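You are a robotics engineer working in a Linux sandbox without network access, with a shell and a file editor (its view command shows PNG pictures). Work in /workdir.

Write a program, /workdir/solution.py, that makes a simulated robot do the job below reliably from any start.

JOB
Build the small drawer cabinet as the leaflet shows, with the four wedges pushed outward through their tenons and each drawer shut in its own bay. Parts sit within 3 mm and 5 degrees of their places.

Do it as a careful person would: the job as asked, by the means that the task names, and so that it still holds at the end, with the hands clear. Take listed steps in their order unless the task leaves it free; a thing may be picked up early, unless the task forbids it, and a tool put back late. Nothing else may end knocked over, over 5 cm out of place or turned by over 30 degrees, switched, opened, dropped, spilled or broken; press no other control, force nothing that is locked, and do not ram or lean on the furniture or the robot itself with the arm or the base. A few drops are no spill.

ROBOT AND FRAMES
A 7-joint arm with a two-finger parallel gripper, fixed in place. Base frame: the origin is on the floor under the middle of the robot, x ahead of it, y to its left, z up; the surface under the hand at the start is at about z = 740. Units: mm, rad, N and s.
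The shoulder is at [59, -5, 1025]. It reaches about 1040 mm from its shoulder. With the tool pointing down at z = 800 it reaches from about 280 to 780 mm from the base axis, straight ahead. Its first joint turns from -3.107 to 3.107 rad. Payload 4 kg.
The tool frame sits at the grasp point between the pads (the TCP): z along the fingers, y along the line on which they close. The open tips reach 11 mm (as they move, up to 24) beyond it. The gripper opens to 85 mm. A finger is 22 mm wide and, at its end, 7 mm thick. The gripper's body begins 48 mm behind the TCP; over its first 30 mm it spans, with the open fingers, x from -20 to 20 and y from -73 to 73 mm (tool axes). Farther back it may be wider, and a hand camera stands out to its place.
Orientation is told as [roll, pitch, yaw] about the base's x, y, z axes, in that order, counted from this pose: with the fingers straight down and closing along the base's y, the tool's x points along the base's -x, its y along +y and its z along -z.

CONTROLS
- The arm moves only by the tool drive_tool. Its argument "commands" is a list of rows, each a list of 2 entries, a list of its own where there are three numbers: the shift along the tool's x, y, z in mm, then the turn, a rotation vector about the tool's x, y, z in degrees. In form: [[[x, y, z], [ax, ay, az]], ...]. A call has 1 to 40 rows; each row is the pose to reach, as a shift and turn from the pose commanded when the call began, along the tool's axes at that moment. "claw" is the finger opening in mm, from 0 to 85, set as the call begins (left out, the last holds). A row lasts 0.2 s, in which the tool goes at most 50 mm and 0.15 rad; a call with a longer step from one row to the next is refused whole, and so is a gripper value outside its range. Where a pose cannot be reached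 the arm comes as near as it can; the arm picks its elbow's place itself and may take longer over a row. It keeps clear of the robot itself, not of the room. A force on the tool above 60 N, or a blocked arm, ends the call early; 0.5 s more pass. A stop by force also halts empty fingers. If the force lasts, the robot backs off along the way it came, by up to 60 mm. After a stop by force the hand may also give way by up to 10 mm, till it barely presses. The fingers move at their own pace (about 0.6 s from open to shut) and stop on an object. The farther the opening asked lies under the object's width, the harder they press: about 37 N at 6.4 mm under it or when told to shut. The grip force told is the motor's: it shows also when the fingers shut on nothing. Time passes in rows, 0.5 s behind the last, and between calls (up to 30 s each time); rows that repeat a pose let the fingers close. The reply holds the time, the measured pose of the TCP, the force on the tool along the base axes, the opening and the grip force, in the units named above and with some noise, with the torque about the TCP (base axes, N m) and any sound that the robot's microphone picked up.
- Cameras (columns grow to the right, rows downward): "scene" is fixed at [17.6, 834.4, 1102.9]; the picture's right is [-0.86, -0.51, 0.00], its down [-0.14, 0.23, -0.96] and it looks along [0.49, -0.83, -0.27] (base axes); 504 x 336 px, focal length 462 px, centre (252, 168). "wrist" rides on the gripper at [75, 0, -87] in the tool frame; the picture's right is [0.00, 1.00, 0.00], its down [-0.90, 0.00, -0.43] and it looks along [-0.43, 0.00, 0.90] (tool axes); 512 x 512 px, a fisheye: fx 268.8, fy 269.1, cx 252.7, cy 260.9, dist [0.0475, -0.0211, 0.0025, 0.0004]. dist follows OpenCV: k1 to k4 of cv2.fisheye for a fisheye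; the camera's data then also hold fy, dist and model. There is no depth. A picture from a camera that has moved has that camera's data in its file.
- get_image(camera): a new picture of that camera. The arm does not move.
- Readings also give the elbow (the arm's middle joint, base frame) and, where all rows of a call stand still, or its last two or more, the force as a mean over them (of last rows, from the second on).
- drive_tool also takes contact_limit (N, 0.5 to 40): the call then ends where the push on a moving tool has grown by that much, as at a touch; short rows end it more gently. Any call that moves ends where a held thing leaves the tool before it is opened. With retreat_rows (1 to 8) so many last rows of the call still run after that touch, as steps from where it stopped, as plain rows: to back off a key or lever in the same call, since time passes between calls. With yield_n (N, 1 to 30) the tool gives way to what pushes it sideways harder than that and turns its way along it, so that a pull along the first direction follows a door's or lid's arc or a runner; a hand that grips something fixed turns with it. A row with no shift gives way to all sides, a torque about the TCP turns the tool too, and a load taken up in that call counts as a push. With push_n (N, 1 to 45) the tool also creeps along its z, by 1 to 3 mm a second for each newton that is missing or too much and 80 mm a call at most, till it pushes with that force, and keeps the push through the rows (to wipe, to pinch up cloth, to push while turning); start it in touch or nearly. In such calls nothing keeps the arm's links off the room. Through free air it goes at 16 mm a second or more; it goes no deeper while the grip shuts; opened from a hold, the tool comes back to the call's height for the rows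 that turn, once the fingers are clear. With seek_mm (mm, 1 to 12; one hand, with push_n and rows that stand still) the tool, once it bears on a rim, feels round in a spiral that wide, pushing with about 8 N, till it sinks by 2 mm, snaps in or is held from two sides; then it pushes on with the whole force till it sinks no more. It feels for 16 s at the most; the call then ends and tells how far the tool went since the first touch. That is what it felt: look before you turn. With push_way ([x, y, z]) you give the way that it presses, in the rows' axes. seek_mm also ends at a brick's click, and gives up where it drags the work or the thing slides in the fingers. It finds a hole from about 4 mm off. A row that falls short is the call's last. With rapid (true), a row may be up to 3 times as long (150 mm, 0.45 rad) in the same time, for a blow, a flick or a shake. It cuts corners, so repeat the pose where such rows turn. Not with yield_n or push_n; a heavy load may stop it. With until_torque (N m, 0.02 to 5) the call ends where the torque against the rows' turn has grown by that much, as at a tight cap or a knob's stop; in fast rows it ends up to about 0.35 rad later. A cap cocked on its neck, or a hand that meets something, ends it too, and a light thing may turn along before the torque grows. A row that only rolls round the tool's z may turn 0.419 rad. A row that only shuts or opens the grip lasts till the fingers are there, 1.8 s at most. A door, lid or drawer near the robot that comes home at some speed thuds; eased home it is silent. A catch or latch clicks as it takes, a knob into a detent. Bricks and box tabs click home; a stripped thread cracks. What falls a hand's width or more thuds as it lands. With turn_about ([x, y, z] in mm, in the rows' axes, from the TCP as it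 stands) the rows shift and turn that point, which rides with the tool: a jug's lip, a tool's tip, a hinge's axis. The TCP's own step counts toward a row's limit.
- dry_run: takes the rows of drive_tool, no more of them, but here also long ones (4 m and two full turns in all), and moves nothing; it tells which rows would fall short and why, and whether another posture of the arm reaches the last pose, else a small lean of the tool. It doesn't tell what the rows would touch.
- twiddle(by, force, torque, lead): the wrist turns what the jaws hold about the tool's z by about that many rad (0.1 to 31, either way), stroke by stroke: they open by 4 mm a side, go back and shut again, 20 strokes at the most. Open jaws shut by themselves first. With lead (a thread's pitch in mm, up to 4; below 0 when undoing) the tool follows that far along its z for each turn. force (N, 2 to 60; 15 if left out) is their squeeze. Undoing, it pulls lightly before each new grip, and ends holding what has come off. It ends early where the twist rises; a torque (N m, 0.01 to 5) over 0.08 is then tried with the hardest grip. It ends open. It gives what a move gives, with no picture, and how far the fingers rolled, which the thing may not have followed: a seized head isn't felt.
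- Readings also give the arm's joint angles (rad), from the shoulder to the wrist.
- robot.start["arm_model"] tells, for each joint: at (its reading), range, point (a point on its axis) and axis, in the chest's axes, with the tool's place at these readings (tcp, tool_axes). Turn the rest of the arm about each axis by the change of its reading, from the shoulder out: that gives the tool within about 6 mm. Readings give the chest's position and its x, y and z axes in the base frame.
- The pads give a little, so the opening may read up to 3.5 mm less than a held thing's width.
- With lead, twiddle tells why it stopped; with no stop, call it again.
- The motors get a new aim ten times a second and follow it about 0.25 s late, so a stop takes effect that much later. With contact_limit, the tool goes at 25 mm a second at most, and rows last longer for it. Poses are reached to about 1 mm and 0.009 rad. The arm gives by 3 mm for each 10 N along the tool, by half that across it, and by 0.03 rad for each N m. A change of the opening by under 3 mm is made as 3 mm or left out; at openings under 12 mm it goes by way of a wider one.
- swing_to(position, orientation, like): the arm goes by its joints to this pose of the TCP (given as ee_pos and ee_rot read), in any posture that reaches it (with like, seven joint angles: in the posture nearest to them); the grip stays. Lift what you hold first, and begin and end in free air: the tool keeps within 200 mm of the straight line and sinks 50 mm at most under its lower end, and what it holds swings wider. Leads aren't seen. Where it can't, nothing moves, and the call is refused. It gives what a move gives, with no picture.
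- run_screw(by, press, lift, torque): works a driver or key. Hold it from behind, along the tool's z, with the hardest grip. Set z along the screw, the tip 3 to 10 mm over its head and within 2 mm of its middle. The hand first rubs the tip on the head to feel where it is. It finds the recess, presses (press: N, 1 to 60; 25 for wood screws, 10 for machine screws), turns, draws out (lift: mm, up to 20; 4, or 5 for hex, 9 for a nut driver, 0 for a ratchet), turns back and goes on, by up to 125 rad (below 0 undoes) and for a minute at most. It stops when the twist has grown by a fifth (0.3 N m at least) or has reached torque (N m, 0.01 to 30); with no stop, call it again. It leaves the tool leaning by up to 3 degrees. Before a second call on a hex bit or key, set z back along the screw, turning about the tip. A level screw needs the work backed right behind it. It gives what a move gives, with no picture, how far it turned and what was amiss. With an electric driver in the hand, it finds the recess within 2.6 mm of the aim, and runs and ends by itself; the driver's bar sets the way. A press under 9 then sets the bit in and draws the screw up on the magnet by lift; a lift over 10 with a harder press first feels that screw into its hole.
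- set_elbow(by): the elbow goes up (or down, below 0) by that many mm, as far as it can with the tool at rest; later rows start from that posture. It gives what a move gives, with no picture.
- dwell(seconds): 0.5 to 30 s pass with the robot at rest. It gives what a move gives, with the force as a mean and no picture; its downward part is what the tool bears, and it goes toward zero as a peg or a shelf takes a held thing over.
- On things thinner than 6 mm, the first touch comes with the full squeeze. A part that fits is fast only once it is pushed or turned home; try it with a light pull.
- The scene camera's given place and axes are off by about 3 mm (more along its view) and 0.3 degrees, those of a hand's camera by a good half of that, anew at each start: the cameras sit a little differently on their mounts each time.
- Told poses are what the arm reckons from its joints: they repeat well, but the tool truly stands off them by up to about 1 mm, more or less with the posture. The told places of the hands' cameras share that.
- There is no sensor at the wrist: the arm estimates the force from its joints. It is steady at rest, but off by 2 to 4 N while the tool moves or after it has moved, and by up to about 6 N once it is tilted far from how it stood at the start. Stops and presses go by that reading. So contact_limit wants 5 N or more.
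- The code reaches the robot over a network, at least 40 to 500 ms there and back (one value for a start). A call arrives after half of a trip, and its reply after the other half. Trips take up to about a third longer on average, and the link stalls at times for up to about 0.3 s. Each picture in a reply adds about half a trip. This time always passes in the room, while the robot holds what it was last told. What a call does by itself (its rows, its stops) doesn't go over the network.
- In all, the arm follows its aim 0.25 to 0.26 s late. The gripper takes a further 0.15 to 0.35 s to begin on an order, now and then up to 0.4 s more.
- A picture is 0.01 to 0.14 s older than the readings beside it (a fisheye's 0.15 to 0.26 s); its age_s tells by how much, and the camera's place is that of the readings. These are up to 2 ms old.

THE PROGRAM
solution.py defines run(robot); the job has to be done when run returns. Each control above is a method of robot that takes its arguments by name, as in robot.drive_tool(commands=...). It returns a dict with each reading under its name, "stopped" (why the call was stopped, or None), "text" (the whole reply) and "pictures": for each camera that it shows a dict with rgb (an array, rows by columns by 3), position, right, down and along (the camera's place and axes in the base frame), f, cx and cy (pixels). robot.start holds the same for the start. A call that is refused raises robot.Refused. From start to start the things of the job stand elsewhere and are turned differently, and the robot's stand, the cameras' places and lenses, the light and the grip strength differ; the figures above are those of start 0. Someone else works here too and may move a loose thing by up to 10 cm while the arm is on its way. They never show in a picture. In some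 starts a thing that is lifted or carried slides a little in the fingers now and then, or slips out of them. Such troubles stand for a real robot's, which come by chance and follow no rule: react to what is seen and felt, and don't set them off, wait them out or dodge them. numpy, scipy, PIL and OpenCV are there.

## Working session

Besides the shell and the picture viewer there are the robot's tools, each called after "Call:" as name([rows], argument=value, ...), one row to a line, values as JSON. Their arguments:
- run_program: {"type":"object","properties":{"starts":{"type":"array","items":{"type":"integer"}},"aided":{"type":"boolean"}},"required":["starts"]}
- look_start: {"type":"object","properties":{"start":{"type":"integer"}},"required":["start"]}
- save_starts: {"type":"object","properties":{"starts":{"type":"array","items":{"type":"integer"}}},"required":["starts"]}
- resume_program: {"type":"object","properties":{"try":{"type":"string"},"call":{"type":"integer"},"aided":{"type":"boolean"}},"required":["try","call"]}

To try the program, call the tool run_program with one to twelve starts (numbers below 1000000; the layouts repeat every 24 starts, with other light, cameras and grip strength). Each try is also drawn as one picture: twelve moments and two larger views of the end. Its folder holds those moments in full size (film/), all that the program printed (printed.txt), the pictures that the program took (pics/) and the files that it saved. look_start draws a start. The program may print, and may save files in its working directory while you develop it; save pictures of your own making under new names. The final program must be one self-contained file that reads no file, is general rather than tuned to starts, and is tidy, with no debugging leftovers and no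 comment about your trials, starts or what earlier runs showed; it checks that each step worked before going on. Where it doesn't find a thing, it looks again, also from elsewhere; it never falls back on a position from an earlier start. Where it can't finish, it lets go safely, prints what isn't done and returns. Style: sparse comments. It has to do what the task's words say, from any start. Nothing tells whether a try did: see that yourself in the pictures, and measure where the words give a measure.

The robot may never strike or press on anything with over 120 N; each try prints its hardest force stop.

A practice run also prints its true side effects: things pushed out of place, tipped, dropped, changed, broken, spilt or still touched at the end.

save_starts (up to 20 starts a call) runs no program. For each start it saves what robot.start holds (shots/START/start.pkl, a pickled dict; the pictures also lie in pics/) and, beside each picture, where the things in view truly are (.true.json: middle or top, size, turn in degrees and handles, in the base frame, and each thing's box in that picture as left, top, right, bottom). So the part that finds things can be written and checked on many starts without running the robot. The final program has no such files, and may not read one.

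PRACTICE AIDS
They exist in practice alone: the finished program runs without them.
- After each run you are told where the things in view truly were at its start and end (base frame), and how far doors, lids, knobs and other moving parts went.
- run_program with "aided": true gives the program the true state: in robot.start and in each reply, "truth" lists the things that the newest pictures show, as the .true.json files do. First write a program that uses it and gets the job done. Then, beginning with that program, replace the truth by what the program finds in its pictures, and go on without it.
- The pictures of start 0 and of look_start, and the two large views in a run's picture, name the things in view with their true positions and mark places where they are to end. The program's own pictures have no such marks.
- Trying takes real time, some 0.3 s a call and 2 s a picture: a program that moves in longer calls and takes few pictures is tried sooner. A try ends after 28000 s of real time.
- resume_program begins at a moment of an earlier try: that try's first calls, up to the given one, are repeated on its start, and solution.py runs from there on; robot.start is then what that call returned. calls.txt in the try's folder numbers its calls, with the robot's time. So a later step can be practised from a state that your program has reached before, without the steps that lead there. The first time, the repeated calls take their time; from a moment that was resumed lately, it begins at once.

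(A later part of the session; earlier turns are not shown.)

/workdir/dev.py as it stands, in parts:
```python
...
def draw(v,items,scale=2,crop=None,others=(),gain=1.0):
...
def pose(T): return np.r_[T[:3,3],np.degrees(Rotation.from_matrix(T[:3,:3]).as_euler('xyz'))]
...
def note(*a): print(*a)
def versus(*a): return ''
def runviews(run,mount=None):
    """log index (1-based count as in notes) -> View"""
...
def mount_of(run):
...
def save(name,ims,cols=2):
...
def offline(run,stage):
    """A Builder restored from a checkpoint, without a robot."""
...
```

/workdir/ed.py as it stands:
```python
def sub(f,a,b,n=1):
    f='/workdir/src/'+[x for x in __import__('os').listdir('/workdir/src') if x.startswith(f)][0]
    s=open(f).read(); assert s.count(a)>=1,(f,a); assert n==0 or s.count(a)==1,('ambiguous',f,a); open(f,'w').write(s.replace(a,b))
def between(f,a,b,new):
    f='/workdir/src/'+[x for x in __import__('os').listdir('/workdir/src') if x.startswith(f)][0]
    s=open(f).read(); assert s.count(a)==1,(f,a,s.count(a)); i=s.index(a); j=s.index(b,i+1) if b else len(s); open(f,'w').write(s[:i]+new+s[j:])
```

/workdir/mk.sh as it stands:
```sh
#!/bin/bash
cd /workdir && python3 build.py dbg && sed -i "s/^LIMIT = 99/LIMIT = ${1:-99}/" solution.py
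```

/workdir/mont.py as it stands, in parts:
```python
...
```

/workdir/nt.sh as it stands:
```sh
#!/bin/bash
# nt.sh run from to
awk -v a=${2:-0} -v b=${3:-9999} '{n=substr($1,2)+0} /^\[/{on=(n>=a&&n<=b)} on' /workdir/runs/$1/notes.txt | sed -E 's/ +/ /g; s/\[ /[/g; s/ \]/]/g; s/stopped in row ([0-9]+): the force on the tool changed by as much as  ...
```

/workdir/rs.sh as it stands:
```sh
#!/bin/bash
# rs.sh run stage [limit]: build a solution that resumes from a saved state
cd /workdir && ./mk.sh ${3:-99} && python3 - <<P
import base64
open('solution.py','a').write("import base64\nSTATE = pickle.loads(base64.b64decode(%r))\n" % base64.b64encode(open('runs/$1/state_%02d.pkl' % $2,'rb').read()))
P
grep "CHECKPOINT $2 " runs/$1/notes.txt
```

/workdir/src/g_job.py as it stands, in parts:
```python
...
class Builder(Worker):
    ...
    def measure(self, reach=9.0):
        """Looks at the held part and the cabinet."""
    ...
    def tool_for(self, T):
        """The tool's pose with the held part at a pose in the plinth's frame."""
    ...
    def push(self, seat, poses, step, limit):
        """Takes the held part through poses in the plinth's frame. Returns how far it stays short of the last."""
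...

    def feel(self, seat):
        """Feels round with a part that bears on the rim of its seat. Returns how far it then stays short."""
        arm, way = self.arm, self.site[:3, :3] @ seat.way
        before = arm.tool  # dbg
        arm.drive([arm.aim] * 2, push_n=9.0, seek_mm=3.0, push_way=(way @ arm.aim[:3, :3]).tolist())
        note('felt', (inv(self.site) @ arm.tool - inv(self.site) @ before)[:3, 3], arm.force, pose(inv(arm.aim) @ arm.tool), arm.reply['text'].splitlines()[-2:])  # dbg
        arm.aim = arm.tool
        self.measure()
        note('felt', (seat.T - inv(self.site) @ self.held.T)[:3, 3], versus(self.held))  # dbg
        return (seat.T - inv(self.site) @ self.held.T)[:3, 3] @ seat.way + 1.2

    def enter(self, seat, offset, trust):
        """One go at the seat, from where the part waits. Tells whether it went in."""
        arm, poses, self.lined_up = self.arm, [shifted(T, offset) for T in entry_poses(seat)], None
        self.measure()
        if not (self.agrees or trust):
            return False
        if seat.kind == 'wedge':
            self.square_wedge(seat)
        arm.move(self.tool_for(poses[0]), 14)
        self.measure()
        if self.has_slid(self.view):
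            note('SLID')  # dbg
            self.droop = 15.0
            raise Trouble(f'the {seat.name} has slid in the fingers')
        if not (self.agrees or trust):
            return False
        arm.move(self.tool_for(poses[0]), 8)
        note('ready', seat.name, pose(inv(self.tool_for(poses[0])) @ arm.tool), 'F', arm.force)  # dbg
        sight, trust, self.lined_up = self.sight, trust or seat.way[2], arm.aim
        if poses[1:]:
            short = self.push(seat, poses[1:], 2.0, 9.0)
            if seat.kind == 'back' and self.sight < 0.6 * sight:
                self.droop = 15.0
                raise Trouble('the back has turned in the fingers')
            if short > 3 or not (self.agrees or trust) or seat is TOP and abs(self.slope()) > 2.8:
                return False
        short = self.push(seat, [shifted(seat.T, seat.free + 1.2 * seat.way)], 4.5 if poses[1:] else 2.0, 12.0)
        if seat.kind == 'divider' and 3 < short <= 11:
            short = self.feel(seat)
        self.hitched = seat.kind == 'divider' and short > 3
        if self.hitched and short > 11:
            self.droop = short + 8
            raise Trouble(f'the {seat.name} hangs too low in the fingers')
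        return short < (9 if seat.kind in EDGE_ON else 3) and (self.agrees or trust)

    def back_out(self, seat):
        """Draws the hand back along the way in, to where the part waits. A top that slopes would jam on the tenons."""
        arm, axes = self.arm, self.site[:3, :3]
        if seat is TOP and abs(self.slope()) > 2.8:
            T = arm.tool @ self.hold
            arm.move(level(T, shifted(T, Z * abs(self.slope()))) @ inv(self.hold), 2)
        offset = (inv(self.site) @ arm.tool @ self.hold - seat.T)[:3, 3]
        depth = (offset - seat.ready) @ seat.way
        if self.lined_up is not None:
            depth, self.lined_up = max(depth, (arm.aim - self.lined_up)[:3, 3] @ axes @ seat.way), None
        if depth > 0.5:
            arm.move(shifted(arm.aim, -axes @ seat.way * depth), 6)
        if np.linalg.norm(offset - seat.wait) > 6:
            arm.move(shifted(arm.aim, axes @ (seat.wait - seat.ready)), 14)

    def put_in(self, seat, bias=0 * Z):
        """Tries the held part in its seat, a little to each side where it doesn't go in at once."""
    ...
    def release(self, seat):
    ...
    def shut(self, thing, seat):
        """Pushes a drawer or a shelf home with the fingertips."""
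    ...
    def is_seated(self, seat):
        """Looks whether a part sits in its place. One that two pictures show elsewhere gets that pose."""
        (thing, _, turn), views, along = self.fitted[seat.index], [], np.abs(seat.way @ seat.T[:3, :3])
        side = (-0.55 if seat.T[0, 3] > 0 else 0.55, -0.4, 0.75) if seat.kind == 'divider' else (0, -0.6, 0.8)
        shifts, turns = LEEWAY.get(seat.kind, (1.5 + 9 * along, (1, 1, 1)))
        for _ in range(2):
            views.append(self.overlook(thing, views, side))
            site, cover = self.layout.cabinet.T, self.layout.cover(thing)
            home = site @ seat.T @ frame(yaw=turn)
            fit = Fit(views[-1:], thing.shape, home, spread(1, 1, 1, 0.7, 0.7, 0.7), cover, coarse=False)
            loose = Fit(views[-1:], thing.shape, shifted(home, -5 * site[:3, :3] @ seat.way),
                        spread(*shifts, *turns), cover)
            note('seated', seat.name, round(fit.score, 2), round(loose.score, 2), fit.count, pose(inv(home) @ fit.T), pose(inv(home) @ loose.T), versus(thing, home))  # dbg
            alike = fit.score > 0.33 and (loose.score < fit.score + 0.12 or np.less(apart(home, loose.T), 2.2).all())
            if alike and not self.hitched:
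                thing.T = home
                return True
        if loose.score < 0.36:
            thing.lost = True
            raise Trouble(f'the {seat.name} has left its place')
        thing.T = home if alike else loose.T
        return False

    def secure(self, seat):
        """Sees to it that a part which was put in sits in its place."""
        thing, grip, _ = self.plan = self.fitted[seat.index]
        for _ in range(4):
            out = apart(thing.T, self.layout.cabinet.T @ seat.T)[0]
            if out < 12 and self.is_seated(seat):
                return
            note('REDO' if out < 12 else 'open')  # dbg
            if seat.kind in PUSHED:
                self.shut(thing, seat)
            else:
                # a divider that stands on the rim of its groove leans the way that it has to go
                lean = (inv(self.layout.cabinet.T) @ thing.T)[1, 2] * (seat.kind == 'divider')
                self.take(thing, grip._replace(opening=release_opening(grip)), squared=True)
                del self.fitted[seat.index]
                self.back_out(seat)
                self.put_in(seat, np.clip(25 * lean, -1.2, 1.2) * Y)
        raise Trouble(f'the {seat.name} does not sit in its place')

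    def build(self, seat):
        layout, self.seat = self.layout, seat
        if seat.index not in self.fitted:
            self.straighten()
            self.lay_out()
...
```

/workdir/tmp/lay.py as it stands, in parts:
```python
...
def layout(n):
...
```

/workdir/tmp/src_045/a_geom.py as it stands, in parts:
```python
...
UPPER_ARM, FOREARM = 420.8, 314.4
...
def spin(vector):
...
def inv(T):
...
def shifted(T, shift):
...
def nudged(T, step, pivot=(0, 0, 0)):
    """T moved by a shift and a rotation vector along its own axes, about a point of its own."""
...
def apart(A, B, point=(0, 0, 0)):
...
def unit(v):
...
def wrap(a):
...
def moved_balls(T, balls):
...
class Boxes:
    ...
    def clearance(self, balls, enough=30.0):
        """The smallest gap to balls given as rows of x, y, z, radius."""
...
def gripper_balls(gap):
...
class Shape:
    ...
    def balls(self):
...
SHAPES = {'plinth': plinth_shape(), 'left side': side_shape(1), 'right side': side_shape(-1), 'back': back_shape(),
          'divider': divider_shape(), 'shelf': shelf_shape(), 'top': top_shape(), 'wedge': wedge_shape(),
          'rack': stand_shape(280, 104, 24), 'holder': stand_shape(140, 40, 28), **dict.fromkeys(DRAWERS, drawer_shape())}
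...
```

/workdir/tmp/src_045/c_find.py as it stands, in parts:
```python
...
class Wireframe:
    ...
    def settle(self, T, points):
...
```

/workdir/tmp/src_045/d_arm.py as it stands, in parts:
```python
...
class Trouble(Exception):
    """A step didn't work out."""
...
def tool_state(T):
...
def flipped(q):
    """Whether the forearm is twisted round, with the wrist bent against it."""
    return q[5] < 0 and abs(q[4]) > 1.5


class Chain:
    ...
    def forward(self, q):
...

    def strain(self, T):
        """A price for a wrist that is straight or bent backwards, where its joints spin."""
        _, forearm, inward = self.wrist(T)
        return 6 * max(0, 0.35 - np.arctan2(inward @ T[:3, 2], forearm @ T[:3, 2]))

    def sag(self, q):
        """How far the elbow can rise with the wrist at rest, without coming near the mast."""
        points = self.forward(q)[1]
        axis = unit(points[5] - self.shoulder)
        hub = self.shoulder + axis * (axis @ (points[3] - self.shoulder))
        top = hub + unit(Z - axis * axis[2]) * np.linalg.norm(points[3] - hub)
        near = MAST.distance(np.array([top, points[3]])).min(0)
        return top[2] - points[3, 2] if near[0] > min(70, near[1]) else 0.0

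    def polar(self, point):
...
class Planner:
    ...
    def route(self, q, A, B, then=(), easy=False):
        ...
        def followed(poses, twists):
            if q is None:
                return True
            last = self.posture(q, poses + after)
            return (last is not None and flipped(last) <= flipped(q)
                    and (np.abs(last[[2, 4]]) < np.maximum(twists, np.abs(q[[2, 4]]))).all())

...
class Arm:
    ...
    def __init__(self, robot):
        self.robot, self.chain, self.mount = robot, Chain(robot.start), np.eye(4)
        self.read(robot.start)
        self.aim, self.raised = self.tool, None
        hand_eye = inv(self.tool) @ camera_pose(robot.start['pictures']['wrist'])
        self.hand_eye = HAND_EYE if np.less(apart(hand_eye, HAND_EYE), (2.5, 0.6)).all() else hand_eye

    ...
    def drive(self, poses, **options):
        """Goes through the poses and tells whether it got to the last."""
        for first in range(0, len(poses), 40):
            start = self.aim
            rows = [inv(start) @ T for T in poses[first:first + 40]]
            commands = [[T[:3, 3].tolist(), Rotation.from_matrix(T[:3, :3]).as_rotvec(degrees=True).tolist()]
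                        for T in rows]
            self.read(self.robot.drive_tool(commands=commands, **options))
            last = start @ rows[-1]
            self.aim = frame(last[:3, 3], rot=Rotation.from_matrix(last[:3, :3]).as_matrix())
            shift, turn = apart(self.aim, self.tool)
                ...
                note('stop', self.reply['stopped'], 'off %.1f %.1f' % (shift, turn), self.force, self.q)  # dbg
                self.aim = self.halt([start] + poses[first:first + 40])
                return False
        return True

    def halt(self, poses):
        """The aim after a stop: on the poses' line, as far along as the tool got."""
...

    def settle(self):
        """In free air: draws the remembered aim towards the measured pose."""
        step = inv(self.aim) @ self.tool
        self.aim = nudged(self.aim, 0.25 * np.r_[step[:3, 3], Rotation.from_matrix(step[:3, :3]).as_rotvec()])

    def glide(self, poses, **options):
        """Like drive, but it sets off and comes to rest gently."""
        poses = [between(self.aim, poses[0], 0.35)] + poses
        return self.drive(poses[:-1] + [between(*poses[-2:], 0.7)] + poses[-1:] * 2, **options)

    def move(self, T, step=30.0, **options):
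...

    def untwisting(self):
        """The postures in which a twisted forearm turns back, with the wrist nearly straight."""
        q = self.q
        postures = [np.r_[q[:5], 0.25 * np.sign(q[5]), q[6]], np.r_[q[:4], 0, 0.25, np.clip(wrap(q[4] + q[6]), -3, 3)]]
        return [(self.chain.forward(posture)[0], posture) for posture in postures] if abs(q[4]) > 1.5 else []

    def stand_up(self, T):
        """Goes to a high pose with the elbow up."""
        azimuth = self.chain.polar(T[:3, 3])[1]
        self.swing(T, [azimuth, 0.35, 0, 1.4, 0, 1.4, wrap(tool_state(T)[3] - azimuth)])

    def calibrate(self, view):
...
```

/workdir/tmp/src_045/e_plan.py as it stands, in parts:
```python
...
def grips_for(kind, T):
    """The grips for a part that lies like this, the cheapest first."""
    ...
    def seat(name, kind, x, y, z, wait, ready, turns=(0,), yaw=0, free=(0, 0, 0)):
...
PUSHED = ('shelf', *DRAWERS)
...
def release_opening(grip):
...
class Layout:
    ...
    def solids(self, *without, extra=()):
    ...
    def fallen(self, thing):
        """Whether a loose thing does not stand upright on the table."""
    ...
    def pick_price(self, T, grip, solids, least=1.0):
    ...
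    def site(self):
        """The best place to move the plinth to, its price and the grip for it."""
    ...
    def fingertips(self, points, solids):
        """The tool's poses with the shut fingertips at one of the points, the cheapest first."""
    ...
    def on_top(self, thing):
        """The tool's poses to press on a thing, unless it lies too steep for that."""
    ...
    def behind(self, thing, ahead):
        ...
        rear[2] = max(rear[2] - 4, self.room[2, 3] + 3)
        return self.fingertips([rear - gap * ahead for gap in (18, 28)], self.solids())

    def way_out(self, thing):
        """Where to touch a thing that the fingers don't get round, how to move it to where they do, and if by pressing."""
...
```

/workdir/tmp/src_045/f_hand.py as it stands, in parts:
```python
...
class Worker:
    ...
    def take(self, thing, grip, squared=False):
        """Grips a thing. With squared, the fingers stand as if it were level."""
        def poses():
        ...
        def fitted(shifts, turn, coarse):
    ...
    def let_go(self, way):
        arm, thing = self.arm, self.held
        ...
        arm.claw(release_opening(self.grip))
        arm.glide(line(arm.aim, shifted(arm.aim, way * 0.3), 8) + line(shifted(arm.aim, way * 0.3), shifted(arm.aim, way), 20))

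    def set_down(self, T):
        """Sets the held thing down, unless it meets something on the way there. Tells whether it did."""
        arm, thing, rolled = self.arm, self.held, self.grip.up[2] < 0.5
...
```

```bash
cd /workdir && ./r - <<'E'
from ed import *
sub('g', """            alike = fit.score > 0.33 and (loose.score < fit.score + 0.12 or np.less(apart(home, loose.T), 2.2).all())
""", """            tight = shifted(home, site[:3, :3] @ seat.way * (seat.kind == 'wedge'))
            alike = fit.score > 0.33 and (loose.score < fit.score + 0.12 or np.less(apart(tight, loose.T), 2.2).all())
""")
between('g', """            if seat.kind in PUSHED:
                self.shut(thing, seat)
""", """        raise Trouble(f'the {seat.name} does not sit in its place')""", """            if seat.kind in PUSHED:
                self.shut(thing, seat)
                continue
            # a divider that stands on the rim of its groove leans the way that it has to go
            lean = (inv(self.layout.cabinet.T) @ thing.T)[1, 2] * (seat.kind == 'divider')
            self.take(thing, grip._replace(opening=release_opening(grip)), squared=True)
            del self.fitted[seat.index]
            if seat.kind == 'wedge' and out < 12:
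                self.measure(1.5)
                self.push(seat, [shifted(seat.T, 1.2 * seat.way)], 2.0, 12.0)
                self.release(seat)
            else:
                self.back_out(seat)
                self.put_in(seat, np.clip(25 * lean, -1.2, 1.2) * Y)
""")
between('g', "    def feel(self, seat):", "    def enter(self", '''    def feel(self, seat):
        """Feels round with a part that bears on the rim of its seat. Returns how far it then stays short."""
        arm, way = self.arm, self.site[:3, :3] @ seat.way
        before = arm.tool  # dbg
        arm.drive([arm.aim] * 2, push_n=9.0, seek_mm=3.0, push_way=(way @ arm.aim[:3, :3]).tolist())
        arm.aim = arm.tool
        self.measure()
        note('FELT', (inv(self.site) @ arm.tool - inv(self.site) @ before)[:3, 3], (seat.T - inv(self.site) @ self.held.T)[:3, 3], versus(self.held))  # dbg
        return (seat.T - inv(self.site) @ self.held.T)[:3, 3] @ seat.way

''')
between('g', "        short = self.push(seat, [shifted(seat.T, seat.free + 1.2", "    def back_out", '''        limit = 8.0 if seat.kind == 'divider' else 12.0
        short = self.push(seat, [shifted(seat.T, seat.free + 1.2 * seat.way)], 4.5 if poses[1:] else 2.0, limit)
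        if seat.kind == 'divider' and short > 11:
            self.droop = short + 8
            raise Trouble(f'the {seat.name} hangs too low in the fingers')
        self.hitched = seat.kind == 'divider' and short > 3 and self.feel(seat) > 2
        return seat.kind in ('wedge', 'divider') or short < (9 if seat.kind == 'back' else 3) and (self.agrees or trust)

''')
sub('g', """        arm.move(self.tool_for(poses[0]), 14)
        self.measure()
""", """        arm.move(self.tool_for(poses[0]), 14)
        arm.settle()
        self.measure()
""")
sub('d', """        self.aim, self.raised = self.tool, None
""", """        self.aim, self.raised, self.settled = self.tool, None, 0
""")
sub('d', """                self.aim = self.halt([start] + poses[first:first + 40])
""", """                self.aim, self.settled = self.halt([start] + poses[first:first + 40]), 0
""")
between('d', "    def settle(self):", "    def glide(", '''    def settle(self):
        """In free air: draws the remembered aim towards the measured pose, the more the sooner after a stop."""
        step, share = inv(self.aim) @ self.tool, max(0.22, 1 / (1.4 + self.settled))
        if np.greater(apart(self.aim, self.tool), (2.5, 0.9)).any():
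            share, self.settled = 1.0, 0
        self.aim = nudged(self.aim, share * np.r_[step[:3, 3], Rotation.from_matrix(step[:3, :3]).as_rotvec()])
        self.settled += 1

''')
sub('f', """shifted(arm.aim, way), 20))

""", """shifted(arm.aim, way), 20))
        arm.settle()

""")
between('d', "    def untwisting(self):", "    def stand_up", '''    def untwisting(self):
        """The postures in which a twisted upper arm or forearm turns back, with the joint next to it nearly straight."""
        q, postures = self.q, []
        if q[1] < 0.1 and abs(q[2]) > 1.2:
            postures += [np.r_[q[0], -0.05, q[2:]], np.r_[wrap(q[0] - q[2]), 0.05, 0, q[3:]]]
            q = postures[-1]
        if abs(q[4]) > 1.5:
            postures += [np.r_[q[:5], 0.25 * np.sign(q[5]), q[6]], np.r_[q[:4], 0, 0.25, np.clip(wrap(q[4] + q[6]), -3, 3)]]
        return [(self.chain.forward(posture)[0], posture) for posture in postures]

''')
between('d', "    def strain(self, T):", "    def sag(self", '''    def strain(self, T):
        """A price for a wrist that is straight or bent backwards, or an elbow over the shoulder, where joints spin."""
        _, forearm, inward = self.wrist(T)
        wrist = T[:3, 3] - self.hand * T[:3, 2] - self.shoulder
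        elbow = (wrist - FOREARM * forearm)[:2] @ unit(wrist[:2]) / UPPER_ARM
        return 6 * max(0, 0.35 - np.arctan2(inward @ T[:3, 2], forearm @ T[:3, 2])) + 8 * max(0, 0.05 - elbow)

''')
sub('d', """(np.abs(last[[2, 4]]) < np.maximum(twists, np.abs(q[[2, 4]]))).all())""", """(np.abs(last[:5:2]) < np.maximum((2.2, *twists), np.abs(q[:5:2]))).all())""")
sub('d', '''    """Whether the forearm is twisted round, with the wrist bent against it."""
    return q[5] < 0 and abs(q[4]) > 1.5''', '''    """Whether the forearm or the upper arm is twisted round, with the joint next to it bent the other way."""
    return q[5] < 0 and abs(q[4]) > 1.5 or q[1] < 0 and abs(q[2]) > 1.5''')
E
./mk.sh; cat dev.py | head -80
```

```text
2878 lines
import glob, json, os, pickle, sys, time
src=''.join(open(f).read() for f in sorted(glob.glob('/workdir/src/*.py')))
exec(compile(src,'src','exec'),globals())
np.set_printoptions(precision=2,suppress=True,linewidth=170)
from mont import mont
from lib0 import loadpic
CAM=frame((75,0,-87),rot=np.array([[0,1,0],[-0.9015,0,-0.4328],[-0.4328,0,0.9015]]).T)
def oldview(f,gap,mount):
    p=loadpic(f); ax=np.array([p[k] for k in('right','down','along')]).T
    return View(p,CAM,gap,mount)
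def draw(v,items,scale=2,crop=None,others=(),gain=1.0):
    rgb=255*(v.rgb/255)**(1/gain)
    im=cv2.resize(np.clip(rgb,0,255).astype(np.uint8)[:,:,::-1],None,fx=scale,fy=scale,interpolation=cv2.INTER_CUBIC).copy()
    cs,_=cv2.findContours(v.open,cv2.RETR_LIST,cv2.CHAIN_APPROX_NONE)
    cv2.drawContours(im,[c*scale for c in cs],-1,(255,0,0),1)
    alluv=[]
    for shape,T in items:
        e=Edges(v,shape,T,list(others),4)
        if not e.count: continue
        o,w=e.match(1.0); alluv.append(e.uv)
        for uv,ww in zip(e.uv,w):
            cv2.circle(im,tuple(((uv+0.5)*scale-0.5).round().astype(int).tolist()),1,(0,255,0) if ww>0.4 else (0,0,255),-1)
    if crop and alluv:
        u=np.vstack(alluv); c=(u.min(0)+u.max(0))/2; c=np.clip(c,crop/2,512-crop/2); x0,y0=((c-crop/2)*scale).astype(int)
        im=im[y0:y0+crop*scale,x0:x0+crop*scale]
    return im
def pose(T): return np.r_[T[:3,3],np.degrees(Rotation.from_matrix(T[:3,:3]).as_euler('xyz'))]
def orth(view,o,u,v,ur,vr,S=6,tick=10,gain=1.0):
    o,u,v=[np.array(a,float) for a in (o,u,v)]
    U,V=np.meshgrid(np.arange(ur[0]*S,ur[1]*S)/S,np.arange(vr[0]*S,vr[1]*S)/S)
    uv=view.project(o+U[...,None]*u+V[...,None]*v).astype(np.float32)
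    im=cv2.remap(view.rgb[:,:,::-1],uv[...,0],uv[...,1],cv2.INTER_CUBIC)
    im=np.clip(255*(np.clip(im,0,255)/255.)**(1/gain),0,255).astype(np.uint8).copy()
    for a in range(int(np.ceil(ur[0]/tick))*tick,int(ur[1]),tick):
        x=int((a-ur[0])*S); cv2.putText(im,str(a),(x-10,12),0,0.4,(255,255,0),1)
        for b in range(int(np.ceil(vr[0]/tick))*tick,int(vr[1]),tick):
            y=int((b-vr[0])*S); cv2.drawMarker(im,(x,y),(255,0,255),0,5,1)
    for b in range(int(np.ceil(vr[0]/tick))*tick,int(vr[1]),tick):
        cv2.putText(im,str(b),(0,int((b-vr[0])*S)+4),0,0.4,(255,255,0),1)
    return im
KIND={'cabinet plinth':('plinth',0),'left cabinet side':('left side',24),'right cabinet side':('right side',24),'white back panel':('back',6),'brown divider':('divider',10),'lipped shelf':('shelf',0),'crested top board':('top',0),'dark wedge':('wedge',0),'blue drawer':('blue drawer',0),'red drawer':('red drawer',0),'yellow drawer':('yellow drawer',0)}
def truth_pose(t):
    kind,z=KIND[t['name']]; T=frame(t['centre'][:2]+[TABLE+z],t['yaw']-(90 if kind=='wedge' else 0))
    if kind in DRAWERS: T=T@frame((0,8,0))
    return kind,T
def truths(lists):
    out=[]
    for l in lists:
        for t in l:
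            if t['name'] not in KIND: continue
            k,T=truth_pose(t)
            if not any(k==k2 and apart(T,T2)[0]<8 for k2,T2 in out): out.append((k,T))
    return out
def survey(run):
    L=pickle.load(open(f'runs/{run}/log.pkl','rb')); fs=sorted(glob.glob(f'runs/{run}/pics/*_wrist.png'))[1:]
    mount=np.eye(4); return [View(loadpic(f),HAND_EYE,0,mount) for f in fs], truths([d['truth'] for _,_,d in L if 'truth' in d]), L
def shape_of(k): return SHAPES[k]
def note(*a): print(*a)
def versus(*a): return ''
def runviews(run,mount=None):
    """log index (1-based count as in notes) -> View"""
    L=pickle.load(open(f'runs/{run}/log.pkl','rb')); fs=sorted(glob.glob(f'runs/{run}/pics/*_wrist.png'))
    mount=np.eye(4) if mount is None else mount; gap=85; out={}; metas=[(f,json.load(open(f[:-4]+'.json'))) for f in fs]
    for i,(n,kw,d) in enumerate(L):
        gap=d.get('finger_gap',gap)
        if n=='get_image' and 'wrist' in d.get('pictures',{}):
            p=d['pictures']['wrist']; k=min(range(len(metas)),key=lambda k:np.abs(np.array(metas[k][1]['position'])-p['position']).sum()+abs(int(os.path.basename(metas[k][0])[:3])-i)*1e-3)
            q=dict(p); q['rgb']=cv2.imread(metas[k][0])[:,:,::-1]; v=View(q,HAND_EYE,gap,mount); v.truth=d.get('truth'); v.file=metas[k][0]; out[i+1]=v
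    return out,L
def mount_of(run):
    import re
    for l in open(f'runs/{run}/notes.txt'):
        if ' calibrated ' in l and 'first' not in l:
            v=np.array(re.findall(r'\[([^\]]*)\]',l)[1].split(),float); M=frame(v[:3],rot=Rotation.from_euler('xyz',v[3:],degrees=True).as_matrix())
    return M
def P(*v): return frame(v[:3],rot=Rotation.from_euler('xyz',v[3:],degrees=True).as_matrix())
def save(name,ims,cols=2):
    h=max(i.shape[0] for i in ims); w=max(i.shape[1] for i in ims)
    ims=[cv2.copyMakeBorder(i,0,h-i.shape[0],0,w-i.shape[1],0) for i in ims]+[np.zeros((h,w,3),np.uint8)]*(-len(ims)%cols)
    cv2.imwrite(name,np.vstack([np.hstack(ims[k:k+cols]) for k in range(0,len(ims),cols)]))
```

```bash
cd /workdir && ./rs.sh 045_start60 13 14; echo 'AFTER = "note(b.arm.q); b.unwind(); note(b.arm.q); b.go(b.lookout(0.5, 490, 1120, 12)); note(b.arm.q); 1/0"' >> solution.py; sed -n 385,395p runs/045_start60/calls.txt; W=200 ./nt.sh 045_start48 40 135 | grep -v "route\|elbow" | cut -c1-150 | head -50
```

```text
2878 lines
[335 723] CHECKPOINT 13 calls 334
385 834.9 s set_elbow
386 842.6 s drive_tool
387 852.9 s drive_tool
388 858.0 s drive_tool
389 860.0 s drive_tool
390 861.8 s set_elbow
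391 870.4 s drive_tool
392 873.5 s set_elbow
393 895.0 s drive_tool
394 901.6 s drive_tool
395 903.7 s drive_tool
[40 74] follow wedge 0.77 68 [-0.61 -0.35 0 0 0 0.21] 
[40 74] follow plinth 0.93 275 [-0.39 0 0 0 0 0.02] 
[40 74] inspect wedge 0.77 0.15 
[42 76] follow plinth 0.94 336 [-0.1 0.21 0 0 0 0.05] 
[42 76] follow wedge 0.73 84 [-0.29 0.24 0 0 0 -0.64] 
[42 76] follow wedge 0.72 44 [-0.12 0.33 0 0 0 0.19] 
[42 76] inspect plinth 0.94 0.18 
[42 76] site [344.49 -91.49 0 0 0 40.]
[44 88] follow wedge 0.72 68 [0.42 -0.3 0 0 0 0.47] 
[44 88] follow wedge 0.79 72 [0.12 -0.05 0 0 0 -0.02] 
[44 88] inspect wedge 0.72 0.16 
[44 88] fetch wedge [228.75 -162.59 0 0 0 95.35] [160 105 0 0 0 -60.] [412.46 12.77 768.85 1.66 0.44] 10
[46 96] follow wedge 0.64 44 [-0.63 -0.21 0 0 0 1.21] 
[46 96] follow yellow drawer 0.86 218 [-0 -0.12 0 0 0 -0.45] 
[48 101] gripped wedge gap 10.0 off [-0.38 0.04 0.21 0.03 -0.08 0.19] F [-0.5 1.4 -2.1]
[52 114] held wedge 0.67 0.67 44 [0.17 -0.39 0 -0 -0 0.03] [0.17 -0.44 0 -0 -0 0.03] nominal 
[52 114] follow wedge 0.86 68 [-0.04 -0.95 0 0 0 -0.76] 
[59 129] follow wedge 0.67 68 [-0.14 -0.34 0 0 0 -0.55] 
[59 129] inspect wedge 0.67 0.28 
[59 129] fetch wedge [294.33 -178.41 0 0 0 22.05] [685 -145 0 0 0 0.] [386.07 -33.3 768.85 -2.76 0.44] 10
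[61 134] follow wedge 0.81 60 [0.18 0.24 0 0 0 0.5] 
[63 138] gripped wedge gap 10.0 off [-0.02 0.6 0.71 0.08 -0.02 0.08] F [2.6 -0.7 -1.]
[65 145] stop stopped in row 15: the held thing left the tool; the commanded pose is now the measured one off 94.2 7.6 [2 0.9 -0.7] [-0.35 0.9 0.46 1.
[65 145] TROUBLE the arm was stopped on its way ['place_plinth', 'clear_away', 'fetch', 'carry', 'set_down', 'go', 'reach']
[77 163] sighted wedge 70 [(0.87, 68), (0.82, 114), (0.82, 72), (0.8, 110), (0.76, 151)] (array([439., -279., 749., -3., -68., -85.]), '')
[87 182] examine [0.88, 0.98] 0.0 [439 -280 748 1 -65 -89.] 
[98 207] examine [0.88, 0.98, 1.14] 0.0 [439 -280 750 -2 -59 -87.] 
[100 224] overlook 0.92 336 [0.14 -0.39 -0.06] 
[100 224] follow wedge 0.91 49 [1.09 -0.01 0 0 0 -1.35] 
[102 226] follow plinth 0.95 336 [0.37 0.43 0 0 0 -0.02] 
[102 226] follow wedge 0.91 49 [-0.54 0.38 0 0 0 -0.33] 
[102 226] inspect plinth 0.95 0.18 
[102 226] site [345 -91.45 0 0 0 40.]
[105 240] follow plinth 0.94 296 [-0.26 -0.22 0 0 0 0.07] 
[105 240] follow wedge 0.78 44 [-0.57 -0.51 0 0 0 1.08] 
[107 244] gripped plinth gap 59.1 off [-0.39 -0.06 0.55 0.11 -0.17 -0.12] F [0.8 0.2 -0.9]
[110 249] held plinth 0.82 0.82 268 [0.03 -0.04 -0.28 -0.16 -0.14 -0.07] [0.03 -0.05 -0.29 -0.18 -0.14 -0.07] nominal 
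[110 249] follow wedge 0.85 62 [0.15 0.21 0 0 0 -0.25] 
[116 260] follow plinth 0.9 336 [-0.57 0.39 0 0 0 0.3] 
[116 260] follow wedge 0.8 72 [0.91 0.13 0 0 0 -0.83] 
[116 260] inspect plinth 0.9 0.18 
[116 260] CHECKPOINT 0 calls 115
[119 269] follow wedge 0.89 68 [-1.14 -0.36 0 0 0 1.11] 
[119 269] inspect wedge 0.88 0.33 
[119 269] fetch wedge [273.74 26.37 0 0 0 -88.11] [260 5 0 0 0 -30.] [593.58 -9.73 766.06 0.03 0.44] 48
[121 276] follow wedge 0.78 68 [-0.05 -0.18 0 0 0 0.28] 
[123 281] gripped wedge gap 48.0 off [-0.14 -0.28 -0.22 0.16 0.1 -0.09] F [2.1 -1.2 -3.3]
[126 287] held wedge 0.58 0.54 68 [-0.26 0.18 -0 0.01 0 0.01] [0 -0.31 -0 -0.02 0 -0.01] nominal 
[130 295] TROUBLE there is no way to move the wedge on ['build', 'choose', 'clear_away', 'fetch']
[132 307] overlook 0.95 336 [0.28 0.32 0.03] 
```

Call:
resume_program(try="045_start60", call=386)

```text
start 60: the program ran to its end; ended at 868 s after 7 calls; force stops 0; side effects: kc wedge0 is still touched; picture: runs/047_start60/film.png
truly, at the start (base frame, mm): cabinet plinth middle [488.0, 223.0, 752.0], turned -42.0 degrees; left cabinet side middle [242.0, 570.0, 850.0], turned -45.0 degrees; right cabinet side middle [277.0, 535.0, 850.0], turned -45.0 degrees; white back panel middle [585.0, 330.0, 822.0], turned -45.0 degrees; brown divider middle [314.0, 498.0, 775.0], turned -45.0 degrees; brown divider middle [345.0, 467.0, 775.0], turned -45.0 degrees; brown divider middle [376.0, 436.0, 775.0], turned -45.0 degrees; brown divider middle [407.0, 405.0, 775.0], turned -45.0 degrees; lipped shelf middle [635.0, -46.0, 751.0], turned -52.0 degrees; lipped shelf middle [732.0, 29.0, 751.0], turned -42.0 degrees; crested top board middle [775.0, 167.0, 769.0], turned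 -48.0 degrees; dark wedge middle [574.0, 590.0, 748.0], turned 169.0 degrees; dark wedge middle [423.0, 148.0, 748.0], turned -59.0 degrees; dark wedge middle [511.0, 56.0, 748.0], turned -140.0 degrees; blue drawer middle [285.0, 713.0, 760.0], turned 147.0 degrees; red drawer middle [210.0, 398.0, 760.0], turned 71.0 degrees
truly, at the end (base frame, mm): cabinet plinth middle [445.0, 220.0, 752.0], turned -15.0 degrees; left cabinet side middle [340.0, 252.0, 865.0], turned -16.0 degrees; right cabinet side middle [548.0, 193.0, 851.0], turned -15.0 degrees; white back panel middle [456.0, 258.0, 840.0], turned -16.0 degrees; crested top board middle [450.0, 221.0, 952.0], turned 164.0 degrees; dark wedge middle [509.0, 244.0, 1104.0], turned 29.0 degrees; dark wedge middle [549.0, 214.0, 937.0], turned -16.0 degrees; dark wedge middle [364.0, 266.0, 950.0], turned 164.0 degrees; dark wedge middle [537.0, 176.0, 937.0], turned -17.0 degrees; blue drawer middle [285.0, 713.0, 760.0], turned 147.0 degrees; red drawer middle [210.0, 398.0, 760.0], turned 71.0 degrees; yellow drawer middle [267.0, 265.0, 760.0], turned 38.0 degrees
ion.py", line 2877, in resumed
    exec(AFTER); b.update()
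    ~~~~^^^^^^^
  File "<string>", line 1, in <module>
ZeroDivisionError: division by zero
```

```bash
cd /workdir && W=200 ./nt.sh 047_start60 0 99 | head -12; cat runs/047_start60/calls.txt | tail -8; sed -n 80,140p dev.py | grep -A14 "def offline"; ls runs/045_start48/pics | sed -n 20,60p | tr '\n' ' '
```

```text
[1 843] [2.93 -0.5 2.09 1.63 0.45 1.28 1.96]
[2 848] stop None off 10.3 0.5 [-0.3 1.5 -2.5] [2.97 -0.46 2.05 1.28 0.4 1.65 2.04]
[3 852] stop None off 22.7 0.2 [0.4 0 -0.5] [3.06 -0.79 1.59 1.04 0.86 1.91 1.8]
[4 854] untwist [306.83 224.59 1216.07 -171.74 30.24 167.28] [2.65 -0.05 1.38 1.47 0.59 1.77 1.7] 200
[5 856] untwist [306.79 224.4 1207.25 -167.44 32.71 169.6] [1.27 0.05 0 1.47 0.59 1.77 1.7] 200
[7 866] [0.39 0.14 -0.16 1.44 0.03 1.57 -0.02]
[8 868] [0.39 0.27 -0.15 1.32 0.05 1.33 -0.04]
[8 868] Traceback (most recent call last):
 try: plain_run(REC)
 builder.work()
 self.prepare()
 if resumed(self): return # dbg
386 842.6 s drive_tool
387 847.7 s drive_tool
388 852.1 s drive_tool
389 853.9 s drive_tool
390 856.1 s swing_to
391 860.2 s swing_to
392 866.0 s swing_to
393 867.8 s drive_tool
def offline(run,stage):
    """A Builder restored from a checkpoint, without a robot."""
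    s=pickle.load(open(f'runs/{run}/state_{stage:02d}.pkl','rb'))
    class R: start=dict(s['start'],pictures={'wrist':s['wrist']})
    b=Builder(R); d=open('/workdir/debug.py').read(); g=dict(globals()); exec(d[d.index('def restore'):d.index('def resumed')],g); g['restore'](b,s); return b
def surveyed(run):
    """A Builder with the layout of the first truth lists, without a robot."""
    V,L=runviews(run,mount_of(run)); vs=[V[k] for k in V if 5<k<17]
    st=dict(L[0][2])
    class R: start=st
    b=Builder(R); b.finder=f=Finder(vs[:2]); f.depth_doubt=0; lay=b.layout
    tr=truths([d['truth'] for _,_,d in L[:19] if 'truth' in d])
    T=[T for k,T in tr if k=='left side'][0]; room=frame((*T[:2,3],TABLE),yaw_of(T))@frame((117,0,0))
    lay.furnish(room); lay.things=[Thing(k,T,racked=k in('left side','right side','back','divider')) for k,T in tr]
    lay.cabinet=[t for t in lay.things if t.kind=='plinth'][0]
022_wrist.png 025_wrist.json 025_wrist.png 027_wrist.json 027_wrist.png 030_wrist.json 030_wrist.png 032_wrist.json 032_wrist.png 035_wrist.json 035_wrist.png 037_wrist.json 037_wrist.png 040_wrist.json 040_wrist.png 042_wrist.json 042_wrist.png 045_wrist.json 045_wrist.png 048_wrist.json 048_wrist.png 050_wrist.json 050_wrist.png 053_wrist.json 053_wrist.png 056_wrist.json 056_wrist.png 059_wrist.json 059_wrist.png 067_wrist.json 067_wrist.png 076_wrist.json 076_wrist.png 078_wrist.json 078_wrist.png 089_wrist.json 089_wrist.png 091_wrist.json 091_wrist.png 093_wrist.json 093_wrist.png 
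```

```bash
cd /workdir && ./r - <<'E'
from dev import *
V,L=runviews('045_start48',mount_of('045_start48'))
b=offline('045_start48',0); lay=b.layout
w=[t for t in lay.things if t.kind=='wedge' and lay.fallen(t)][0]
print(pose(w.T),pose(inv(lay.room)@w.T), b.chain.polar(w.centre))
sh=min([t for t in lay.things if t.kind=='shelf'],key=lambda t:np.linalg.norm(t.centre-w.centre))
print(pose(inv(sh.T)@w.T), pose(inv(lay.room)@sh.T))
ks=[k for k in V if 66<k<99]; print(ks)
save('tmp/a.png',[draw(V[k],[(SHAPES['wedge'],w.T),(SHAPES['shelf'],sh.T)],3,200) for k in (ks[0],ks[5],ks[7],ks[-1])],2)
for g in grips_for('wedge',w.T): print(g.width,g.cost,tool_state(w.T@g.T).round(2),lay.pick_price(w.T,g,lay.solids(w)), round(lay.solids(w).clearance(moved_balls(w.T@g.T,gripper_balls(g.opening))),1))
print(lay.solids(w).clearance(moved_balls(w.T,w.shape.balls())), len(lay.on_top(w)))
E
```

```text
[ 438.74 -279.92  749.65   -1.91  -58.91  -87.37] [ 544.28 -133.86    9.65   -1.91  -58.91    2.69] (np.float64(467.38845888227956), np.float64(-0.6258696748751003))
[  -4.     -7.45    9.65   -1.91  -58.91 -179.49] [ 540.56 -141.47    0.      0.      0.   -177.82]
[69, 71, 73, 75, 77, 79, 81, 83, 85, 87, 89, 92, 94, 96, 98]
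48 10.0 [ 439.12 -283.16  768.61    1.59    0.54] inf -0.6
48 10.0 [ 439.12 -283.16  768.61   -1.55   -0.54] inf -0.6
14 10.0 [ 429.2  -284.92  771.4    -3.13    0.02] inf -7.5
14 10.0 [ 429.2  -284.92  771.4     0.01   -0.02] inf -7.5
48 11.0 [ 439.22 -289.38  767.94    1.59    0.98] inf -0.6
48 11.0 [ 439.15 -279.67  773.8    -1.55   -0.11] inf -0.5
14 11.0 [ 436.22 -286.01  773.3    -3.13    0.52] inf -6.6
14 11.0 [ 422.29 -286.25  773.54    0.01    0.48] inf -6.4
14 12.0 [ 441.81 -284.54  770.92   -3.13    0.97] inf -7.9
14 12.0 [ 416.57 -284.97  771.35    0.01    0.93] inf -6.4
48 12.32 [ 439.17 -292.53  762.1     1.59    1.55] inf -53.8
48 12.32 [ 439.04 -273.04  773.85   -1.55    0.47] inf -0.4
48 12.6 [ 439.14 -292.34  760.28    1.59    1.68] inf -55.1
48 12.6 [ 438.99 -271.52  772.83   -1.55    0.59] inf -0.4
48 12.879999999999999 [ 439.1  -291.85  758.31    1.59    1.8 ] inf -89.3
48 12.879999999999999 [ 438.94 -270.    771.48   -1.55    0.71] inf -0.4
-2.384649130588402 0
```

View /workdir/tmp/a.png

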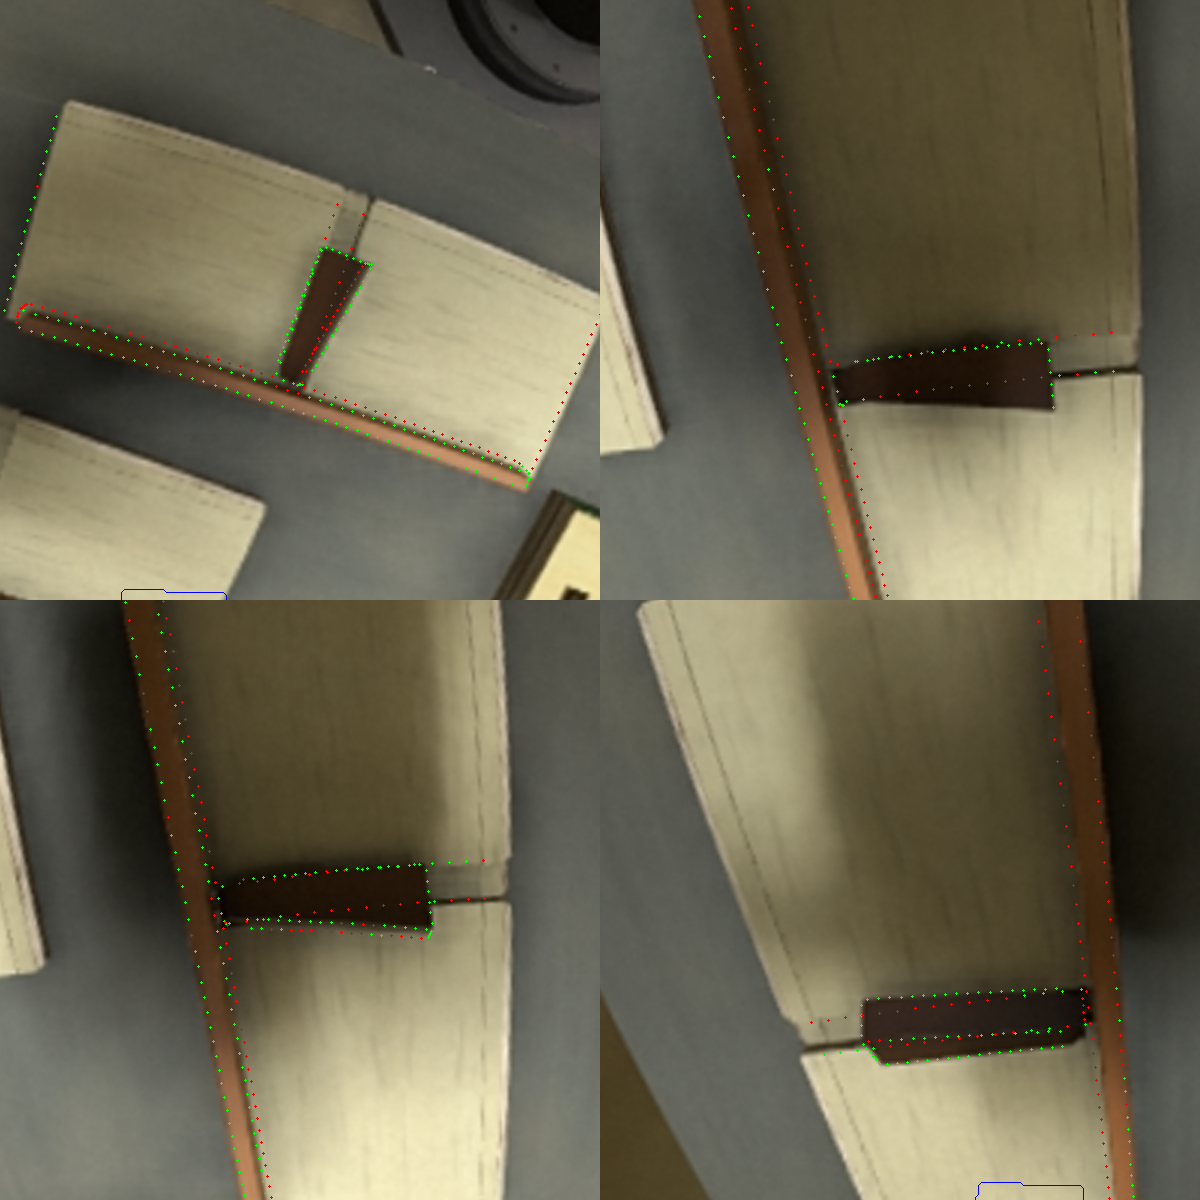

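```bash
cd /workdir && ./r - <<'E'
from ed import *
sub('e', """        return self.fingertips([rear - gap * ahead for gap in (18, 28)], self.solids())
""", """        return self.fingertips([rear - gap * ahead + rise * Z for rise in (0, 4) for gap in (18, 28)], self.solids())
""")
E
./r - <<'E'
from dev import *
b=offline('045_start48',0); lay=b.layout
w=[t for t in lay.things if t.kind=='wedge' and lay.fallen(t)][0]
sh=min([t for t in lay.things if t.kind=='shelf'],key=lambda t:np.linalg.norm(t.centre-w.centre))
t=time.time(); r=lay.way_out(w); print(time.time()-t)
print(r and (pose(inv(sh.T)@r[0]), r[1]@sh.T[:3,:3], r[2]))
E
```

```text
1.8923115730285645
(array([ -17.54,   -2.43,   36.52, -180.  ,    0.  ,  -92.12]), array([39.99, -4.83,  0.  ]), False)
```

```bash
cd /workdir && ./rs.sh 045_start48 0 1
```

```text
2878 lines
[116 260] CHECKPOINT 0 calls 115
```

Call:
resume_program(try="045_start48", call=115)

```text
start 48: the program ran to its end; ended at 462 s after 77 calls; force stops 0; side effects: none; picture: runs/048_start48/film.png
truly, at the start (base frame, mm): cabinet plinth middle [522.0, -30.0, 752.0], turned -90.0 degrees; left cabinet side middle [574.0, 382.0, 850.0], turned -90.0 degrees; right cabinet side middle [574.0, 332.0, 850.0], turned -90.0 degrees; white back panel middle [647.0, -30.0, 822.0], turned -90.0 degrees; brown divider middle [574.0, 280.0, 775.0], turned -90.0 degrees; brown divider middle [574.0, 236.0, 775.0], turned -90.0 degrees; brown divider middle [574.0, 192.0, 775.0], turned -90.0 degrees; brown divider middle [574.0, 148.0, 775.0], turned -90.0 degrees; lipped shelf middle [433.0, -275.0, 751.0], turned 92.0 degrees; lipped shelf middle [548.0, -369.0, 751.0], turned 88.0 degrees; crested top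 board middle [662.0, -288.0, 769.0], turned -91.0 degrees; dark wedge middle [410.0, 36.0, 748.0], turned 96.0 degrees; dark wedge middle [725.0, 121.0, 748.0], turned -51.0 degrees; dark wedge middle [395.0, -30.0, 748.0], turned 23.0 degrees; dark wedge middle [600.0, -9.0, 748.0], turned -88.0 degrees; blue drawer middle [474.0, 407.0, 760.0], turned 176.0 degrees
truly, at the end (base frame, mm): cabinet plinth middle [482.0, -80.0, 752.0], turned -50.0 degrees; left cabinet side middle [574.0, 382.0, 850.0], turned -90.0 degrees; right cabinet side middle [550.0, -160.0, 850.0], turned -50.0 degrees; white back panel middle [647.0, -30.0, 822.0], turned -90.0 degrees; brown divider middle [574.0, 280.0, 775.0], turned -90.0 degrees; brown divider middle [574.0, 236.0, 775.0], turned -90.0 degrees; brown divider middle [574.0, 192.0, 775.0], turned -90.0 degrees; brown divider middle [574.0, 148.0, 775.0], turned -90.0 degrees; lipped shelf middle [433.0, -269.0, 751.0], turned 92.0 degrees; lipped shelf middle [548.0, -369.0, 751.0], turned 88.0 degrees; crested top board middle [662.0, -288.0, 769.0], turned -91.0 degrees; dark wedge middle [725.0, 121.0, 748.0], turned -51.0 degrees; dark wedge middle [439.0, -266.0, 753.0], turned 2.0 degrees; dark wedge middle [579.0, 5.0, 748.0], turned -30.0 degrees; blue drawer middle [474.0, 407.0, 760.0], turned 176.0 degrees; red drawer middle [415.0, 269.0, 760.0], turned 77.0 degrees
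```

```bash
cd /workdir && W=170 ./nt.sh 048_start48 10 999 | grep -v "route\|elbow\|follow\|held\|cabinet" | head -40
```

```text
[10 293] untwist [730 125 1514.44 -80.24 -69.6 -73.35] [-0.8 0.5 -1.46 1.16 -2.56 -0.25 2.73] 200
[11 298] untwist [707.77 162.39 1524.16 -74.17 -70.77 -71.22] [-0.8 0.5 -1.46 1.16 0 0.25 0.17] 200
[12 298] REFUSED it found no way there; nothing moved
[13 304] untwist [665.59 222.18 1454.83 -90.69 -82.76 -49.43] [-0.84 0.6 -1.72 1.37 -2.38 -0.25 2.88] 200
[14 307] untwist [625.93 261.49 1467.92 -68.35 -83.76 -61.41] [-0.84 0.6 -1.72 1.37 0 0.25 0.49] 200
[15 307] REFUSED it found no way there; nothing moved
[16 314] untwist [390.3 315.01 1513.83 -56.75 -70.9 -51.33] [-0.95 0.78 -2.35 1.69 -2.27 -0.25 2.59] 200
[17 319] untwist [327.17 328.41 1522.69 -45.41 -72.8 -50.74] [-0.95 0.78 -2.35 1.69 0 0.25 0.32] 200
[18 319] REFUSED it found no way there; nothing moved
[28 351] stop touch row 5 off 28.1 0.1 [1.1 0.8 -0.7] [-0.51 0.73 0.2 1.77 -0.22 0.65 0.84]
[28 351] dragged wedge [3.34 40.15 0.] False [-1.86 28.02 -0.98 -0.11 0 -0.02] [1.1 0.8 -0.7]
[39 363] sighted wedge 480 [(1.12, 127), (1.08, 53), (1.01, 153), (0.99, 27), (0.98, 144)] (array([439., -262., 758., -175., 53., 89.]), '')
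[49 384] examine [1.11, 0.9] 0.0 [439 -262 758 -175 53 89.] 
[58 406] examine [1.06, 0.87, 1.08] 0.0 [440 -261 753 -168 61 95.] 
[60 423] == right side [573.98 331.05 936.44 1.57 0.] 80 0
[64 431] gripped right side gap 66.0 off [0.4 -0.02 0.56 0.23 -0.13 -0.06] F [0.3 0.6 -1.7]
[65 433] room 30.0
[70 442] ready right side [-0.74 0.04 -0.37 0.02 -0 -0.12] F [1 -0.1 -1.2]
[72 446] pushed True F [0.6 -0.1 2.6] missing [0.16 -0.01 -1.84] lean [-0.04 -0.04 0.] 
[76 454] overlook 0.91 310 [0.31 -0.05 0.05] 
[76 454] seated right side 0.74 0.74 127 [0.15 0.11 0.2 -0.14 -0.06 -0.03] [0.17 0.06 0.55 -0.08 -0.07 -0.04] 
[76 454] CHECKPOINT 1 calls 72
[78 462] wall 195 cpu 53
```

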